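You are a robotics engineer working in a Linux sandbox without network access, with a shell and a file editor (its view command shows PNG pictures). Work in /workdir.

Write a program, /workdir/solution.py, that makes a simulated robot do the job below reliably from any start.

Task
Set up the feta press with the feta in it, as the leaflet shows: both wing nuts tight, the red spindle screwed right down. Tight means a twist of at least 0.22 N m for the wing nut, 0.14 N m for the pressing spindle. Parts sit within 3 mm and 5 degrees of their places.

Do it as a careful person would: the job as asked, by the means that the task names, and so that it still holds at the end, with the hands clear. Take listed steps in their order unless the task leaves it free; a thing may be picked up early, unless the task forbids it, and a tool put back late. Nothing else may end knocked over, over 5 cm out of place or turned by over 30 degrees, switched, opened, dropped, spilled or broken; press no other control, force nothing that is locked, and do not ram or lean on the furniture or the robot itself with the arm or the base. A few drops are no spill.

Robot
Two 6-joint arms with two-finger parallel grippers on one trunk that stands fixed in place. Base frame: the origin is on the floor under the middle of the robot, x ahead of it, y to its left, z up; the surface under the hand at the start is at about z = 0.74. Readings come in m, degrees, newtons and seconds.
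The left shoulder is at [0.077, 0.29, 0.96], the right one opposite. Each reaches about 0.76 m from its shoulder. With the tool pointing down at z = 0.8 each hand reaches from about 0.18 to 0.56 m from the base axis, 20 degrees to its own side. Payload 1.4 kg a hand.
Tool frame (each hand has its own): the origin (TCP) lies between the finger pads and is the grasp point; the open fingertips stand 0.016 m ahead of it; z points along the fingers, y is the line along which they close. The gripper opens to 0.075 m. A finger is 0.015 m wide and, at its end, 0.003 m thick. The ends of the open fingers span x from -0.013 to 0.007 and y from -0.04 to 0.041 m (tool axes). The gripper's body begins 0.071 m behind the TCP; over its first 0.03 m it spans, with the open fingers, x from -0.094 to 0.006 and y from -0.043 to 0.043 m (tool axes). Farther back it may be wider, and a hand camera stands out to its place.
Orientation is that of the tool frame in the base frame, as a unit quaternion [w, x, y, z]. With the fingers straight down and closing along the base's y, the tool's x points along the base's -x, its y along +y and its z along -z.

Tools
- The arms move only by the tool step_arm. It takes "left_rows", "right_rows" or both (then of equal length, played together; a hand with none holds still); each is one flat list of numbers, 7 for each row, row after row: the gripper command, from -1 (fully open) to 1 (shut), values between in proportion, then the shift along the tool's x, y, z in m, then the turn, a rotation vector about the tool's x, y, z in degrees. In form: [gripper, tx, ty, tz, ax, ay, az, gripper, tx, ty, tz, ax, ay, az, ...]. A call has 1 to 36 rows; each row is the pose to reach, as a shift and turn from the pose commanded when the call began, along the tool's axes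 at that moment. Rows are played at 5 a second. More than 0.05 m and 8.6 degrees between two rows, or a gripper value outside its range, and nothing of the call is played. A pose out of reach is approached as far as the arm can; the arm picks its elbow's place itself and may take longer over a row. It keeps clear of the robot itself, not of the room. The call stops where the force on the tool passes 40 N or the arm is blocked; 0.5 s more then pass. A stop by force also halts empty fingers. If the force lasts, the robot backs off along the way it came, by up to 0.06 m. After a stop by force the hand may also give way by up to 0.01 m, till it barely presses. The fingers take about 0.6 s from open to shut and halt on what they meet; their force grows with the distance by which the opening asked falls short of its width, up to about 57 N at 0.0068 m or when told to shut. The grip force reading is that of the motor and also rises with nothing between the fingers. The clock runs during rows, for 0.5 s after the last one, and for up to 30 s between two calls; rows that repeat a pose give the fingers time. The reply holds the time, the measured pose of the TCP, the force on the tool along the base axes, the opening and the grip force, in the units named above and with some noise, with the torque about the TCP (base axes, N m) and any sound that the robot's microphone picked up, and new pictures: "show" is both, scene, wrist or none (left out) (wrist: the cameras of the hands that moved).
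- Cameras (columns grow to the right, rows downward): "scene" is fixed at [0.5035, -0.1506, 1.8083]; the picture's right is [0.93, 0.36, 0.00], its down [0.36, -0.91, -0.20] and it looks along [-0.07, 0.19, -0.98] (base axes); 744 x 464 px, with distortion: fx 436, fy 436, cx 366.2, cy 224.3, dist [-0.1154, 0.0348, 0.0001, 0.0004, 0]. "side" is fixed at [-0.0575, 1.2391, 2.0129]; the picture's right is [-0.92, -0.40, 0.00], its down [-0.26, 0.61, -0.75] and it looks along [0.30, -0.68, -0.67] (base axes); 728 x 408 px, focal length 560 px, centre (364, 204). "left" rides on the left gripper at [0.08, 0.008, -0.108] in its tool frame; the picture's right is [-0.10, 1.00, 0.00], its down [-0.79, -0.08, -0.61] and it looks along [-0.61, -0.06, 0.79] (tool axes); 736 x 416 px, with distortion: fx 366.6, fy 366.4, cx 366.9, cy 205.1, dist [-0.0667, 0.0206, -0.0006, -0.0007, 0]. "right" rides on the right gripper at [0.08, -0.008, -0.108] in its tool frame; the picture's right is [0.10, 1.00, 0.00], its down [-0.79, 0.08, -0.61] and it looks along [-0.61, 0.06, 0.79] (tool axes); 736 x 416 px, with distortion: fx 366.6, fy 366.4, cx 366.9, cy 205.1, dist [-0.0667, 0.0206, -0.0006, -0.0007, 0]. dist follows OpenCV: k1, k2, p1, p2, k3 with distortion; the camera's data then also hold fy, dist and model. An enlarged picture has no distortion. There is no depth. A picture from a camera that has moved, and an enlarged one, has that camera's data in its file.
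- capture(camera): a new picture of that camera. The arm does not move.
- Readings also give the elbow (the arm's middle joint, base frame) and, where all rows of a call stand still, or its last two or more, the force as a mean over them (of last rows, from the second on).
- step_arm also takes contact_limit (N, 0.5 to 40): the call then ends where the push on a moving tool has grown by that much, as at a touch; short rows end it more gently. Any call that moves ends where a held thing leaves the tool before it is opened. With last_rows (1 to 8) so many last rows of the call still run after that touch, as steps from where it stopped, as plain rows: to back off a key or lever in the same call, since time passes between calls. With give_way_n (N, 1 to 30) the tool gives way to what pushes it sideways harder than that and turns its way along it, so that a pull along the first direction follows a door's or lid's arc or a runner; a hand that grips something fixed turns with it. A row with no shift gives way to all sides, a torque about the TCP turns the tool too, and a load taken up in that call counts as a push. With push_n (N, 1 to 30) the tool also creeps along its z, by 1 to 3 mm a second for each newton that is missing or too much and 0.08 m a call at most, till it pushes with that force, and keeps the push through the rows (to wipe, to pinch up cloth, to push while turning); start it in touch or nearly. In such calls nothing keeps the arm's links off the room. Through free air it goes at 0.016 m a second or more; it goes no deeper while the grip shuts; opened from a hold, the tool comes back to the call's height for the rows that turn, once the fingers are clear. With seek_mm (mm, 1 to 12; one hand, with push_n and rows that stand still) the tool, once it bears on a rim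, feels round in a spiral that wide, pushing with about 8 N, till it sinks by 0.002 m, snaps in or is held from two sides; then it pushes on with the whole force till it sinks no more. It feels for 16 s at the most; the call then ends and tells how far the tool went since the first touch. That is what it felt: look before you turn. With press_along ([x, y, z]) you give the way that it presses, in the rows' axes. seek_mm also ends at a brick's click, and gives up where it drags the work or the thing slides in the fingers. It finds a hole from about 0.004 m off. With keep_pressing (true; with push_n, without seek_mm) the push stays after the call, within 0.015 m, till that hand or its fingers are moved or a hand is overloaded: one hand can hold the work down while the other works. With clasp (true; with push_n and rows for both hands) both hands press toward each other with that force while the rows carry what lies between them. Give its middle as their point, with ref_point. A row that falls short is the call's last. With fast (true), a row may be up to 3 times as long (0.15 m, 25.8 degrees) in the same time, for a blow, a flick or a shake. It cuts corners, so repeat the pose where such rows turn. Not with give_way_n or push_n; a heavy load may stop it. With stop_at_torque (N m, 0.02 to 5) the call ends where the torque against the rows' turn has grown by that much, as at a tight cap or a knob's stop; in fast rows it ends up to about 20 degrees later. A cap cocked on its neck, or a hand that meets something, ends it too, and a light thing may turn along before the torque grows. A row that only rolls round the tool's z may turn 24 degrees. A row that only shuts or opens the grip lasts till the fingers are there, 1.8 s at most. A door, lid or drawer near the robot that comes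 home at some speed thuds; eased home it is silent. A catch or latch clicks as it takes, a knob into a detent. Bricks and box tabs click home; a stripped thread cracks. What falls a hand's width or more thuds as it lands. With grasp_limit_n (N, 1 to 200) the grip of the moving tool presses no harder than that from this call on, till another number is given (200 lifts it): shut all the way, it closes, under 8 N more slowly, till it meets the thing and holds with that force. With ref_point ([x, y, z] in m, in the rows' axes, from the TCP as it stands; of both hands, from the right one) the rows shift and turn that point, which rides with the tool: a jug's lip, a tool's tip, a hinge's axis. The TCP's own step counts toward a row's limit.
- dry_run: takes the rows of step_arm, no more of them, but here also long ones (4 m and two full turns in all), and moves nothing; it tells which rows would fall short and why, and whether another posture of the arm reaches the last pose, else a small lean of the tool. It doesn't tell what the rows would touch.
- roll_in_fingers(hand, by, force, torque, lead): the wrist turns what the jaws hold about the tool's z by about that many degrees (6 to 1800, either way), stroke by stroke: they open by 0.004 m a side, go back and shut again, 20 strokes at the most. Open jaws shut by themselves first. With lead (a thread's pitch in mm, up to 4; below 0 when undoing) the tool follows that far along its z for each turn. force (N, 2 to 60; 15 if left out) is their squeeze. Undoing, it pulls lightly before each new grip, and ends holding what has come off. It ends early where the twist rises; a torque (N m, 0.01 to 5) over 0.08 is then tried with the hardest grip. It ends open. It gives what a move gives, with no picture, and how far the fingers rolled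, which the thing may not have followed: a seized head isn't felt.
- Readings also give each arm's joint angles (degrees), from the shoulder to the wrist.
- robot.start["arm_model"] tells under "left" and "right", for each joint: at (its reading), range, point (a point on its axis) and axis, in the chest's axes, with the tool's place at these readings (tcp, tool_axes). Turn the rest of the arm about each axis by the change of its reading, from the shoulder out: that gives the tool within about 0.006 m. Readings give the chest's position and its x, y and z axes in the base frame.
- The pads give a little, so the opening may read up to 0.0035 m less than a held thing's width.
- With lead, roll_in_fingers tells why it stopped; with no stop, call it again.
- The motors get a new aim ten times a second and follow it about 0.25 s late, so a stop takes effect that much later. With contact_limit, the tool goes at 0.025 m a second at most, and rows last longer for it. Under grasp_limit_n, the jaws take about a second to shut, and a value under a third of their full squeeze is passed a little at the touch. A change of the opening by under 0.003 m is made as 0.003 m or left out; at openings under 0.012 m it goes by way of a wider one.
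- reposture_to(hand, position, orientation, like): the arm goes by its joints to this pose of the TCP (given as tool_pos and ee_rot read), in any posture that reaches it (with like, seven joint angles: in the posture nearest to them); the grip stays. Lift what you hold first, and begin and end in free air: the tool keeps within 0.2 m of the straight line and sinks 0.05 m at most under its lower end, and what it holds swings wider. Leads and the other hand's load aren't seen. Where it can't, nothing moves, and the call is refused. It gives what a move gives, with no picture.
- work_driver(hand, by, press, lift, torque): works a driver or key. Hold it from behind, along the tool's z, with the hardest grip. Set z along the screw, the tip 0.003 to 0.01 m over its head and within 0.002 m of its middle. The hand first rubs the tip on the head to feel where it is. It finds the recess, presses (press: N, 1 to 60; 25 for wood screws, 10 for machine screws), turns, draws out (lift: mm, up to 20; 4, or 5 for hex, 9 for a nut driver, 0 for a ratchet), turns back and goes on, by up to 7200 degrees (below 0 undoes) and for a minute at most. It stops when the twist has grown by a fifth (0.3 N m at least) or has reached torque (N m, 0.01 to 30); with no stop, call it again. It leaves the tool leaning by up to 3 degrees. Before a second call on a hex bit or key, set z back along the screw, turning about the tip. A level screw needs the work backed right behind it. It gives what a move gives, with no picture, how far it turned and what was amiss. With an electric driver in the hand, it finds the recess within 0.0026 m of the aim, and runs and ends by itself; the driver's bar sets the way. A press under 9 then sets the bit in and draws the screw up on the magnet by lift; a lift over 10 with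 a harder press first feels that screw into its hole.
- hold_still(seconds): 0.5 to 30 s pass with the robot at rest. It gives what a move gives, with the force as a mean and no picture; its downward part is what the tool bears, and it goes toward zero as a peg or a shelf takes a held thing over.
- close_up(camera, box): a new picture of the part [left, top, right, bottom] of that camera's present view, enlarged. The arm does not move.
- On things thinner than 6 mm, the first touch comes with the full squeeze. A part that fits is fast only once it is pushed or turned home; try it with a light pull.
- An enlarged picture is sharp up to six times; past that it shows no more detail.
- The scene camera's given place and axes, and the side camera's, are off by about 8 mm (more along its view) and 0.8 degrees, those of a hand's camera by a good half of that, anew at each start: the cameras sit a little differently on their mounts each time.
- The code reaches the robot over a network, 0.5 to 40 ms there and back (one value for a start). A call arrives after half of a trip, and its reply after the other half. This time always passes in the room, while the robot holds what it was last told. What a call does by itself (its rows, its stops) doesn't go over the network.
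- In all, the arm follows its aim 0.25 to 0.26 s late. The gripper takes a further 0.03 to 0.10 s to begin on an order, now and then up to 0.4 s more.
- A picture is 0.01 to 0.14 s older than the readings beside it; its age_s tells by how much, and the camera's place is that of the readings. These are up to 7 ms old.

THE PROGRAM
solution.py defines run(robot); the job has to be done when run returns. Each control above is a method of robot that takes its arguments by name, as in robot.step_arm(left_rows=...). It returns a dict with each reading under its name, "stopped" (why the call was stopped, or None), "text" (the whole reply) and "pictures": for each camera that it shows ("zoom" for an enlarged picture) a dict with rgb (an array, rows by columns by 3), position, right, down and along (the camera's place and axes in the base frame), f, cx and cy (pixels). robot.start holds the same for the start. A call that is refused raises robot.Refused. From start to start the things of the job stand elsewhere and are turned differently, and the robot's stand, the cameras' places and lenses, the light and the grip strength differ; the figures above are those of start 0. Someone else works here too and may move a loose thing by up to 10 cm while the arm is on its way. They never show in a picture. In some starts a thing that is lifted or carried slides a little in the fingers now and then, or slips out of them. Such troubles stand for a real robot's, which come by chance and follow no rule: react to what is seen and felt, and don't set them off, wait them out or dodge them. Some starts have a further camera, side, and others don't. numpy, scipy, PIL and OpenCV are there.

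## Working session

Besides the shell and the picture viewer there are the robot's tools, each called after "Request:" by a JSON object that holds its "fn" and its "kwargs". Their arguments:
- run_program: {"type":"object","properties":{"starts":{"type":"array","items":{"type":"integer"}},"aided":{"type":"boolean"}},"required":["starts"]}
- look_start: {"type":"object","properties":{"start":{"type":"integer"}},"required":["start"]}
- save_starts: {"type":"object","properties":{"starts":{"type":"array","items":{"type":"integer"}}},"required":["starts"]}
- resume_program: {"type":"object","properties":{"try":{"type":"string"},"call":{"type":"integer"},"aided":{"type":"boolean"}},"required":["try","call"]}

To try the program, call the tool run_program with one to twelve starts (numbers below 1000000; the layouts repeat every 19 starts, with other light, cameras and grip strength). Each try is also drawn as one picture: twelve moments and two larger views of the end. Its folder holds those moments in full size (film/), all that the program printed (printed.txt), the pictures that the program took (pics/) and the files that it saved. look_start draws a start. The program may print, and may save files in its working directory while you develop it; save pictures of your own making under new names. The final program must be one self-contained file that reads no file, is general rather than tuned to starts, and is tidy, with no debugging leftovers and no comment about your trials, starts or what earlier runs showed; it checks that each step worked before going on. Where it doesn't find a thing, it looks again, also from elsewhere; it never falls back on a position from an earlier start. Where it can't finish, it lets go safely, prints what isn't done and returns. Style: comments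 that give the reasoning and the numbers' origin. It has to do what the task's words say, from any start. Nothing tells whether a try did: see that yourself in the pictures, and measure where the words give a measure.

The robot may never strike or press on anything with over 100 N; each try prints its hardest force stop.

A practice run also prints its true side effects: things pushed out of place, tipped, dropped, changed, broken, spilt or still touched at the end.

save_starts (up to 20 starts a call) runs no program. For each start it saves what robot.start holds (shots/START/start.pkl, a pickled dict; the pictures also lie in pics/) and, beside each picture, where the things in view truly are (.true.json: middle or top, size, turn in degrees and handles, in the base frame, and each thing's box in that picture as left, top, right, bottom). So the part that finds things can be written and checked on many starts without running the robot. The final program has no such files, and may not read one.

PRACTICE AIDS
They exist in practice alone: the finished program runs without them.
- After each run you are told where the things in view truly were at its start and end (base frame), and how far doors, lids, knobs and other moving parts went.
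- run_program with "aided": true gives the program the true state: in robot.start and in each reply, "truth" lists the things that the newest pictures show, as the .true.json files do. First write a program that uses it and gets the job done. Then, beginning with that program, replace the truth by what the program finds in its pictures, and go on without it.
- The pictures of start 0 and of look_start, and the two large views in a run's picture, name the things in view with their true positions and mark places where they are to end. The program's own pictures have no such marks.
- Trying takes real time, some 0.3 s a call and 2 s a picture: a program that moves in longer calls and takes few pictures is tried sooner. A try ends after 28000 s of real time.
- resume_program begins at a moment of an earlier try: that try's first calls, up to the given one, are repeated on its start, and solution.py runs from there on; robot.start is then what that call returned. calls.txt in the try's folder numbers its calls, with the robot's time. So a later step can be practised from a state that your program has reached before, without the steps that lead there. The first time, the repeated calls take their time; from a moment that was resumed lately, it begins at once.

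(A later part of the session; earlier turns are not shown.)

```bash
cd /workdir; ls -la dev dev/src; wc -l dev/src/*.py; cat solution.py
```

```text
dev:
total 33264
drwxr-xr-x 5 agent agent     4096 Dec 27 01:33 .
drwxr-xr-x 7 agent agent     4096 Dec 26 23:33 ..
drwxr-xr-x 2 agent agent     4096 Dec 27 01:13 __pycache__
-rw-r--r-- 1 agent agent     6944 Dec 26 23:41 ba0.py
-rw-r--r-- 1 agent agent    24986 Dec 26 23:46 ba1.pkl
-rw-r--r-- 1 agent agent     5735 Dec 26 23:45 ba1.py
-rw-r--r-- 1 agent agent 33757536 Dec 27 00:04 col0.pkl
-rw-r--r-- 1 agent agent     2166 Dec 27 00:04 col0.py
-rw-r--r-- 1 agent agent     6154 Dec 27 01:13 dv.py
-rw-r--r-- 1 agent agent      434 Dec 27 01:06 ed.py
-rw-r--r-- 1 agent agent     1687 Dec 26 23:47 err0.py
-rw-r--r-- 1 agent agent      880 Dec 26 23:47 err1.py
-rw-r--r-- 1 agent agent     1580 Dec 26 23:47 err2.py
-rw-r--r-- 1 agent agent     2231 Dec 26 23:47 err3.py
-rw-r--r-- 1 agent agent     6758 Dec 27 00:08 fin0.pkl
-rw-r--r-- 1 agent agent     4263 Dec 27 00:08 fin0.py
-rw-r--r-- 1 agent agent     2355 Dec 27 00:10 lay0.py
-rwxr-xr-x 1 agent agent      331 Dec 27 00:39 lg
-rw-r--r-- 1 agent agent    80363 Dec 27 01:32 lib.py
-rw-r--r-- 1 agent agent     8166 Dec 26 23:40 lib0.py
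-rwxr-xr-x 1 agent agent      118 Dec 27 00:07 mk.sh
-rw-r--r-- 1 agent agent     3407 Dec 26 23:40 mod0.py
-rw-r--r-- 1 agent agent      656 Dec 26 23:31 mont.py
-rw-r--r-- 1 agent agent      850 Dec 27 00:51 mv0.py
-rw-r--r-- 1 agent agent      456 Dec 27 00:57 mv1.py
-rw-r--r-- 1 agent agent      856 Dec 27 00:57 mv2.py
-rw-r--r-- 1 agent agent      957 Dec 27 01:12 mv3.py
-rw-r--r-- 1 agent agent     1228 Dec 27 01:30 mv4.py
-rw-r--r-- 1 agent agent      879 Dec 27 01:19 off.py
-rw-r--r-- 1 agent agent     1031 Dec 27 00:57 plot.py
drwxr-xr-x 2 agent agent     4096 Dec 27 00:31 src
drwxr-xr-x 2 agent agent     4096 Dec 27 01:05 src_ctx2
-rw-r--r-- 1 agent agent     1840 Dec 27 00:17 t_fit.py
-rw-r--r-- 1 agent agent     2068 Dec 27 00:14 t_scan.py
-rw-r--r-- 1 agent agent      798 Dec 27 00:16 t_tray.py
-rw-r--r-- 1 agent agent     1057 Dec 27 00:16 t_tray2.py
-rw-r--r-- 1 agent agent     1630 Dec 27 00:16 t_tray3.py
-rw-r--r-- 1 agent agent      281 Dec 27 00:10 tru.py
-rw-r--r-- 1 agent agent     2556 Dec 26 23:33 x0.py
-rw-r--r-- 1 agent agent      915 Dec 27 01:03 x1.py
-rw-r--r-- 1 agent agent     1115 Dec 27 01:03 x2.py
-rw-r--r-- 1 agent agent     1007 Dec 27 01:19 x3.py
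-rw-r--r-- 1 agent agent      896 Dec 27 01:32 x4.py
-rw-r--r-- 1 agent agent      496 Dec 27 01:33 x5.py

dev/src:
total 112
drwxr-xr-x 2 agent agent  4096 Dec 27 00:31 .
drwxr-xr-x 5 agent agent  4096 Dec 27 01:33 ..
-rw-r--r-- 1 agent agent  1824 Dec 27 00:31 p00_head.py
-rw-r--r-- 1 agent agent  6888 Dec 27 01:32 p10_shape.py
-rw-r--r-- 1 agent agent  5547 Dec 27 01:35 p20_parts.py
-rw-r--r-- 1 agent agent 13676 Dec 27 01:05 p30_picture.py
-rw-r--r-- 1 agent agent 12962 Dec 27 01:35 p40_world.py
-rw-r--r-- 1 agent agent  6470 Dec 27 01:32 p50_survey.py
-rw-r--r-- 1 agent agent 12744 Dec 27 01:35 p60_plan.py
-rw-r--r-- 1 agent agent 17179 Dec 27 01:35 p70_rig.py
-rw-r--r-- 1 agent agent  6144 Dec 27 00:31 p80_handle.py
   79 dev/src/p00_head.py
  133 dev/src/p10_shape.py
   95 dev/src/p20_parts.py
  236 dev/src/p30_picture.py
  256 dev/src/p40_world.py
  104 dev/src/p50_survey.py
  220 dev/src/p60_plan.py
  308 dev/src/p70_rig.py
  131 dev/src/p80_handle.py
 1562 total
import sys; sys.path.insert(0,'/workdir/dev')
from dv import *
def run(robot):
    R=Hands(robot); w=R.world; R.survey(); a=w.arms['right']; R.calibrate(a); out=[]
    for t in w.all('nut','spindle'):
        R.travel(a,R.viewpoint(a,apply(t.T,t.shape.middle),[0.17],0)); p=R.snap(a); R.get_bearings(a,p,[t])
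        for k in range(2):
            z=R.enlarged(p,a.camera,apply(t.T,t.shape.points)); R.measure(t,z,a.camera,spread(0,0),spread(2,12))
        print(t.kind,(apply(t.T,t.shape.middle)/MM).round(),'x,y,z axes rise',(np.arcsin(t.T[2,:3].clip(-1,1))/DEG).round())
        cv2.imwrite('%s%d.png'%(t.kind,S['n']),z.rgb[:,:,::-1])
    save(R,'looked')
```

```bash
cd /workdir; cat dev/src/p0*.py dev/src/p1*.py dev/src/p2*.py
```

```text
"""Sets up the feta press as its leaflet shows."""
import functools
import itertools

import cv2
import numpy as np
from scipy.spatial import ConvexHull
from scipy.spatial.transform import Rotation

MM = 0.001
DEG = np.pi / 180
HANDS = ("left", "right")
X, Y, Z = np.eye(3)


# --------------------------------------------------------------------------------------
# Poses
# --------------------------------------------------------------------------------------
def rot(axis, degrees):
    return Rotation.from_rotvec(np.asarray(axis, float) * degrees * DEG).as_matrix()


def pose(p=(0, 0, 0), R=None):
    T = np.eye(4)
    T[:3, 3] = p
    if R is not None:
        T[:3, :3] = R
    return T


def inv(T):
    return pose(-T[:3, :3].T @ T[:3, 3], T[:3, :3].T)


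def apply(T, points):
    return points @ T[:3, :3].T + T[:3, 3]


def unit(v):
    return v / np.maximum(np.linalg.norm(v, axis=-1, keepdims=True), 1e-12)


def rotvec(R):
    return Rotation.from_matrix(R).as_rotvec()


def nudge(T, d):
    """T shifted by d[:3] and turned about its own origin by d[3:], both along the outer axes."""
    return pose(T[:3, 3] + d[:3], Rotation.from_rotvec(d[3:]).as_matrix() @ T[:3, :3])


def gap(A, B):
    """The d for which nudge(A, d) is B."""
    return np.r_[B[:3, 3] - A[:3, 3], rotvec(B[:3, :3] @ A[:3, :3].T)]


def shifted(T, by):
    return pose(T[:3, 3] + by, T[:3, :3])


def yaw_of(T):
    return np.arctan2(T[1, 0], T[0, 0]) / DEG


def angle_between(a, b):
    return np.arccos(np.clip(np.dot(unit(a), unit(b)), -1, 1)) / DEG


def wrap(degrees, period=360.0):
    return (degrees + period / 2) % period - period / 2


def skew(v):
    return np.array([[0, -v[2], v[1]], [v[2], 0, -v[0]], [-v[1], v[0], 0]])


DOWN = np.diag([-1.0, 1.0, -1.0])  # fingers down, closing along y, camera towards the robot


# --------------------------------------------------------------------------------------
# Shapes: unions of convex pieces, with the edges that a camera can see on them
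# --------------------------------------------------------------------------------------
def ring(r, z, at=(0, 0), n=24):
    a = np.arange(n) * 2 * np.pi / n
    return np.c_[at[0] + r * np.cos(a), at[1] + r * np.sin(a), np.full(n, float(z))]


def rect(hx, hy, z, r=0.0, at=(0, 0)):
    """Outline of a rectangle with half sides hx, hy and corners of radius r."""
    turns = np.linspace(0, 90, 5) if r else [45.0]
    return np.array([[at[0] + sx * (hx - r) + r * np.cos((90 * k + a) * DEG),
                      at[1] + sy * (hy - r) + r * np.sin((90 * k + a) * DEG), z]
                     for k, (sx, sy) in enumerate([(1, 1), (-1, 1), (-1, -1), (1, -1)]) for a in turns])


def block(x, y, z):
    return np.array(list(itertools.product(x, y, z)), float)


def cylinder(r, z0, z1, at=(0, 0), top=None, n=24):
    return np.vstack([ring(r, z0, at, n), ring(top or r, z1, at, n)])


def soft_block(hx, hy, z0, z1, r):
    """A block with all edges rounded to radius r."""
    return np.vstack([rect(hx - r + r * s, hy - r + r * s, z, max(r * s, 0.05))
                      for s, c in [(0.38, 0.92), (0.71, 0.71), (0.92, 0.38), (1.0, 0.0)]
                      for z in (z0 + r - r * c, z1 - r + r * c)] +
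                     [rect(hx - r, hy - r, z, 0.05) for z in (z0, z1)])


def both_ways(points):
    return [points, points * [-1, -1, 1]]


class Shape:
    """pieces: (corner points in mm, colour) for each convex piece; marks: closed outlines in mm on
    upward faces (holes, slots, inlays); step: the spacing of the samples along edges, in mm."""

    def __init__(self, pieces, marks=(), step=3.0):
        self.corners = [p * MM for p, _ in pieces]
        self.colours = [c for _, c in pieces]
        self.colour = next(c for c in self.colours if c)
        self.step = step * MM
        hulls = [ConvexHull(p) for p in self.corners]
        self.planes = [np.unique(np.round(h.equations, 7), axis=0) for h in hulls]
        self.middles = np.array([(p.max(0) + p.min(0)) / 2 for p in self.corners])
        self.radii = np.array([np.linalg.norm(p - m, axis=1).max() for p, m in zip(self.corners, self.middles)])
        self.points = np.vstack([h.points[h.vertices] for h in hulls])
        self.middle = (self.points.max(0) + self.points.min(0)) / 2
        self.radius = np.linalg.norm(self.points - self.middle, axis=1).max()
        self._sample_edges(hulls, marks)
        self._sample_faces(hulls, 1.5 * step * MM)
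        cloud = np.vstack([self.points, self.at, self.skin])  # thinned out, to check clearances with
        self.cloud = cloud[np.unique(np.round(cloud / max(1.2 * self.step, 3 * MM)), axis=0, return_index=True)[1]]

    def _sample_edges(self, hulls, marks):
        rows = []

        def add(a, b, n1, n2, piece, carry):
            """Samples along a..b; carry hands the unused length on, so short facets aren't oversampled."""
            length = np.linalg.norm(b - a)
            n = int((length + carry) / step)
            for k in range(n):
                rows.append(np.r_[a + (b - a) * (k + 0.5) / n, (b - a) / length, n1, n2, piece])
            return length + carry - n * step

        for piece, h in enumerate(hulls):
            step = min(self.step, max(self.radii[piece] / 5, MM))  # small features fix a pose best
            carry = step / 2
            for i, (corners, beside) in enumerate(zip(h.simplices, h.neighbors)):
                for k, j in enumerate(beside):
                    n1, n2 = h.equations[i, :3], h.equations[j, :3]
                    if j > i and n1 @ n2 < 0.9999:
                        a, b = h.points[np.delete(corners, k)]
                        carry = add(a, b, n1, n2, piece, carry)
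        rows = np.array(rows)
        # A seam between two pieces is no edge: round a true one, less than half the space is solid.
        side = np.cross(rows[:, 3:6], rows[:, 6:9])
        solid = sum(self.depth(rows[:, :3] + 0.2 * MM * (np.cos(a) * rows[:, 6:9] + np.sin(a) * side)) > 0
                    for a in (np.arange(36) + 0.5) * 10 * DEG)
        rows = list(rows[solid < 18])
        for outline in marks:
            step = min(self.step, max(np.ptp(outline, axis=0).max() * MM / 8, MM))
            carry = step / 2
            for a, b in zip(outline * MM, np.roll(outline, -1, 0) * MM):
                carry = add(a, b, Z, Z, -1, carry)
        rows = np.array(rows)
        self.at, self.along, self.n1, self.n2 = rows[:, :3], rows[:, 3:6], rows[:, 6:9], rows[:, 9:12]
        self.piece = rows[:, 12].astype(int)
        self.sharp = (np.sum(self.n1 * self.n2, 1) < np.cos(50 * DEG)) | (self.piece < 0)

    def _sample_faces(self, hulls, step):
        """Points spread over the outer surface, each with its normal and its piece."""
        rng = np.random.default_rng(0)
        rows = []
        for piece, h in enumerate(hulls):
            a, b, c = h.points[h.simplices].transpose(1, 0, 2)
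            area = np.linalg.norm(np.cross(b - a, c - a), axis=1) / 2
            n = int(area.sum() / step ** 2) + 4
            k = np.searchsorted(np.cumsum(area), (np.arange(n) + 0.5) / n * area.sum())
            w = rng.dirichlet([1, 1, 1], n)
            rows.append(np.c_[w[:, :1] * a[k] + w[:, 1:2] * b[k] + w[:, 2:] * c[k], h.equations[k, :3], np.full(n, piece)])
        rows = np.vstack(rows)
        rows = rows[self.depth(rows[:, :3] + 0.2 * MM * rows[:, 3:6]) < 0]
        self.skin, self.skin_normal = rows[:, :3], rows[:, 3:6]
        self.skin_tinted = np.array([c is not None for c in self.colours])[rows[:, 6].astype(int)]

    def depth(self, points):
        """How far each point lies inside the shape; below zero, about its distance outside."""
        return np.max([-(points @ e[:, :3].T + e[:, 3]).max(1) for e in self.planes], 0)

    def hides(self, eye, points, margin):
        """Which of the points the shape, grown by margin, hides from the eye (all in its own frame)."""
        hidden = np.zeros(len(points), bool)
        rays = points - eye
        length = np.linalg.norm(rays, axis=1)
        to = self.middles - eye
        ahead = rays @ to.T / length[:, None]
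        reach = self.radii + 2 * max(margin, 0)
        near = (np.sum(to ** 2, 1) - ahead ** 2 < reach ** 2) & (ahead - reach < length[:, None])
        for k in np.flatnonzero(near.any(0)):
            i = np.flatnonzero(near[:, k] & ~hidden)
            e = self.planes[k]
            slope = rays[i] @ e[:, :3].T
            t = (margin - e[:, 3] - e[:, :3] @ eye) / np.where(np.abs(slope) < 1e-12, 1e-12, slope)
            enter = np.where(slope <= -1e-12, t, 0).max(1)
            leave = np.where(slope > -1e-12, t, 1).min(1)
            hidden[i] = enter < np.minimum(leave, 1)
        return hidden




# --------------------------------------------------------------------------------------
# The parts, in mm as measured from pictures. Origin: middle of the underside; x: the long side.
# --------------------------------------------------------------------------------------
TABLE = 0.74
BOARD = 12 * MM
ROD_X, ROD_TOP, HUB = 88 * MM, 134 * MM, 8.5 * MM


def base_shape():
    places = [(sx * x, sy * y) for x, y in [(75, 30), (45, 52.5)] for sx in (1, -1) for sy in (1, -1)]
    pins = [np.vstack([cylinder(3.8, 25, 27.2, at, n=16), ring(1.4, 30.7, at, 16)]) for at in places]
    rods = both_ways(cylinder(3.95, 25, 126, (88, 0))) + both_ways(cylinder(3.95, 126, 134, (88, 0)))
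    return Shape([(soft_block(110, 62.5, 0, 25, 4), "wood")] + [(p, None) for p in rods + pins],
                 [ring(3.95, 25, at) for at in places + [(88, 0), (-88, 0)]], step=3.5)


def tray_shape():
    outer, inner = rect(69.7, 47.2, 0, 4.5), rect(67.6, 45.1, 0, 2.4)
    runs = [list(range(k, k + 5)) for k in range(0, 20, 5)] + [[k - 1, k] for k in range(0, 20, 5)]  # corners, then sides
    walls = [np.vstack([outer[run], inner[run]]) for run in runs]
    pieces = [np.vstack([outer, outer + 3 * Z])] + [np.vstack([w, w + 17.6 * Z]) for w in walls]
    return Shape([(p, "steel") for p in pieces], [rect(67, 44.5, 5.8, 2)])  # the floor's fillet gleams


def drain_shape():
    rail = [[x, y, z] for x in (-35, 35) for y, z in [(34, 6), (34, 8.3), (37, 12.7), (39.8, 12.7), (39.8, 6)]]
    tab = [[x, y, z] for y in (-14, 14) for x, z in [(56.6, 6), (56.6, 19.5), (59.6, 27.5), (64.5, 27.5), (64.5, 6)]]
    pieces = [block((-65, 65), (-42.7, 42.7), (0, 6))] + both_ways(np.array(rail)) + both_ways(np.array(tab))
    return Shape([(p, "blue") for p in pieces], [rect(1.4, 24, 6, at=(x, 0)) for x in range(-45, 50, 10)])


def mould_shape():
    walls = both_ways(block((-55.5, 55.5), (29.5, 33), (0, 55))) + both_ways(block((52, 55.5), (-33, 33), (0, 55)))
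    return Shape([(p, "yellow") for p in walls])


def nut_shape():
    wing = [[x, y, z] for y in (-1.8, 1.8) for x, z in [(7, 3), (11.7, 3), (20.8, 12.2), (20.8, 20.8), (15, 22.6), (7, 12.8)]]
    return Shape([(p, "brass") for p in [cylinder(8.5, 0, 13, n=32)] + both_ways(np.array(wing))], [ring(5.1, 13)], step=1.2)


def spindle_shape():
    knob = [cylinder(10, 40.6, 49.4), cylinder(18.3, 49.4, 63)] + [cylinder(6, 49.4, 63, p[:2], n=16) for p in ring(17.5, 0, n=6)]
    return Shape([(cylinder(5.4, 0, 40.6), None)] + [(p, "red") for p in knob], step=1.5)


SHAPES = {
    "base": base_shape(), "tray": tray_shape(), "drain": drain_shape(), "mould": mould_shape(),
    "feta": Shape([(soft_block(50.1, 27.5, 0, 40.3, 4.6), "cream")]),
    "plate": Shape([(block((-50.8, 50.8), (-28.3, 28.3), (0, 7.7)), "wood"), (cylinder(12.9, 7.7, 29.5), "wood")], [ring(9.1, 29.5)], 2),
    "tube": Shape([(cylinder(8.9, 0, 86, n=32), "black")], [ring(4.8, 86)], 2),
    "bar": Shape([(block((-105, 105), (-16, 16), (0, 13.8)), "brown")],
                 [ring(4.7, 13.8, (88, 0)), ring(4.7, 13.8, (-88, 0)), ring(12.1, 13.8), ring(6.5, 13.8)], 2),
    "nut": nut_shape(), "spindle": spindle_shape(),
    "holder": Shape([(cylinder(11, 0, 22, n=32), "white")], [ring(6, 22)], 2),
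    "green board": Shape([(block((-124.8, 124.8), (-164.8, 164.8), (0, 12)), "green")], step=7),
    "white board": Shape([(block((-124.8, 124.8), (-164.8, 164.8), (0, 12)), "white")], step=7),
    "leaflet": Shape([(np.array([[x, y, z] for y in (-210, 210) for x, z in [(-96, 0), (38, 265), (96, 0)]]), "white")], step=9),
    "cradle": Shape([(p, "white") for p in both_ways(block((43, 55), (-23, 23), (-10, 9)))], step=5),
    "peg": Shape([(cylinder(4.5, 0, 14, n=8), "white")]),
}
FLAT = ("green board", "white board", "cradle", "peg")  # these hide nothing

# A finger in the tool's axes, from its tip back: z, x of its two edges, y of its outer and inner face.
FINGER_SECTIONS = [(16, 5.3, -5.5, 2.6, 0), (10.7, 7.3, -10.4, 2.3, 0), (2, 7.2, -18.2, 3.7, 0), (-13.7, 7.5, -31.6, 6.35, 0.8),
                   (-26.6, 7.7, -43, 11.4, 1.5), (-45.1, 7.8, -61, 19.2, 2.9), (-56, 7.8, -100, 25, 2)]
OPEN = 0.075


def finger_pieces(side, width=0.0, bulk=0.0):
    """bulk: how much thicker than at its edge the finger is taken to be, as a share."""
    cuts = [np.array([[front, inner, z], [front, outer * (1 + bulk), z], [back, inner + 2 + bulk * outer, z], [back, inner, z]])
            for z, front, back, outer, inner in FINGER_SECTIONS]
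    return [((np.vstack(pair) + width / 2 / MM * Y) * [1, side, 1], "black") for pair in zip(cuts, cuts[1:])]


def jaws_shape(width):
    """Both fingers as their own camera sees them: only their outlines stand out."""
    shape = Shape(finger_pieces(1, width)[:-1] + finger_pieces(-1, width)[:-1], step=1.5)
    shape.sharp[:] = False
    return shape


FINGERS = {side: Shape(finger_pieces(side, bulk=0.2), step=9) for side in (1, -1)}
PALM = Shape([(block((-103, 8), (-50, 50), (-86, -56)), "black"), (block((-30, 8), (-66, 66), (-75, -55)), "black"),
              (cylinder(31, -215, -86, (-45, 0), n=12), "black"), (block((-20, 75), (-14, 14), (-133, -115)), "black"),
              (soft_block(19, 26, -143, -104, 12) + 88 * X, "black")], step=16)
RAIL = Shape([(block((-103, 8), (-66, 66), (-86, -55)), "black")], step=30)  # what of the palm its own camera sees


def gripper(T, width):
    """The gripper's shapes with their poses, for a tool pose and an opening."""
    return [(FINGERS[side], T @ pose(side * width / 2 * Y)) for side in (1, -1)] + [(PALM, T)]
```

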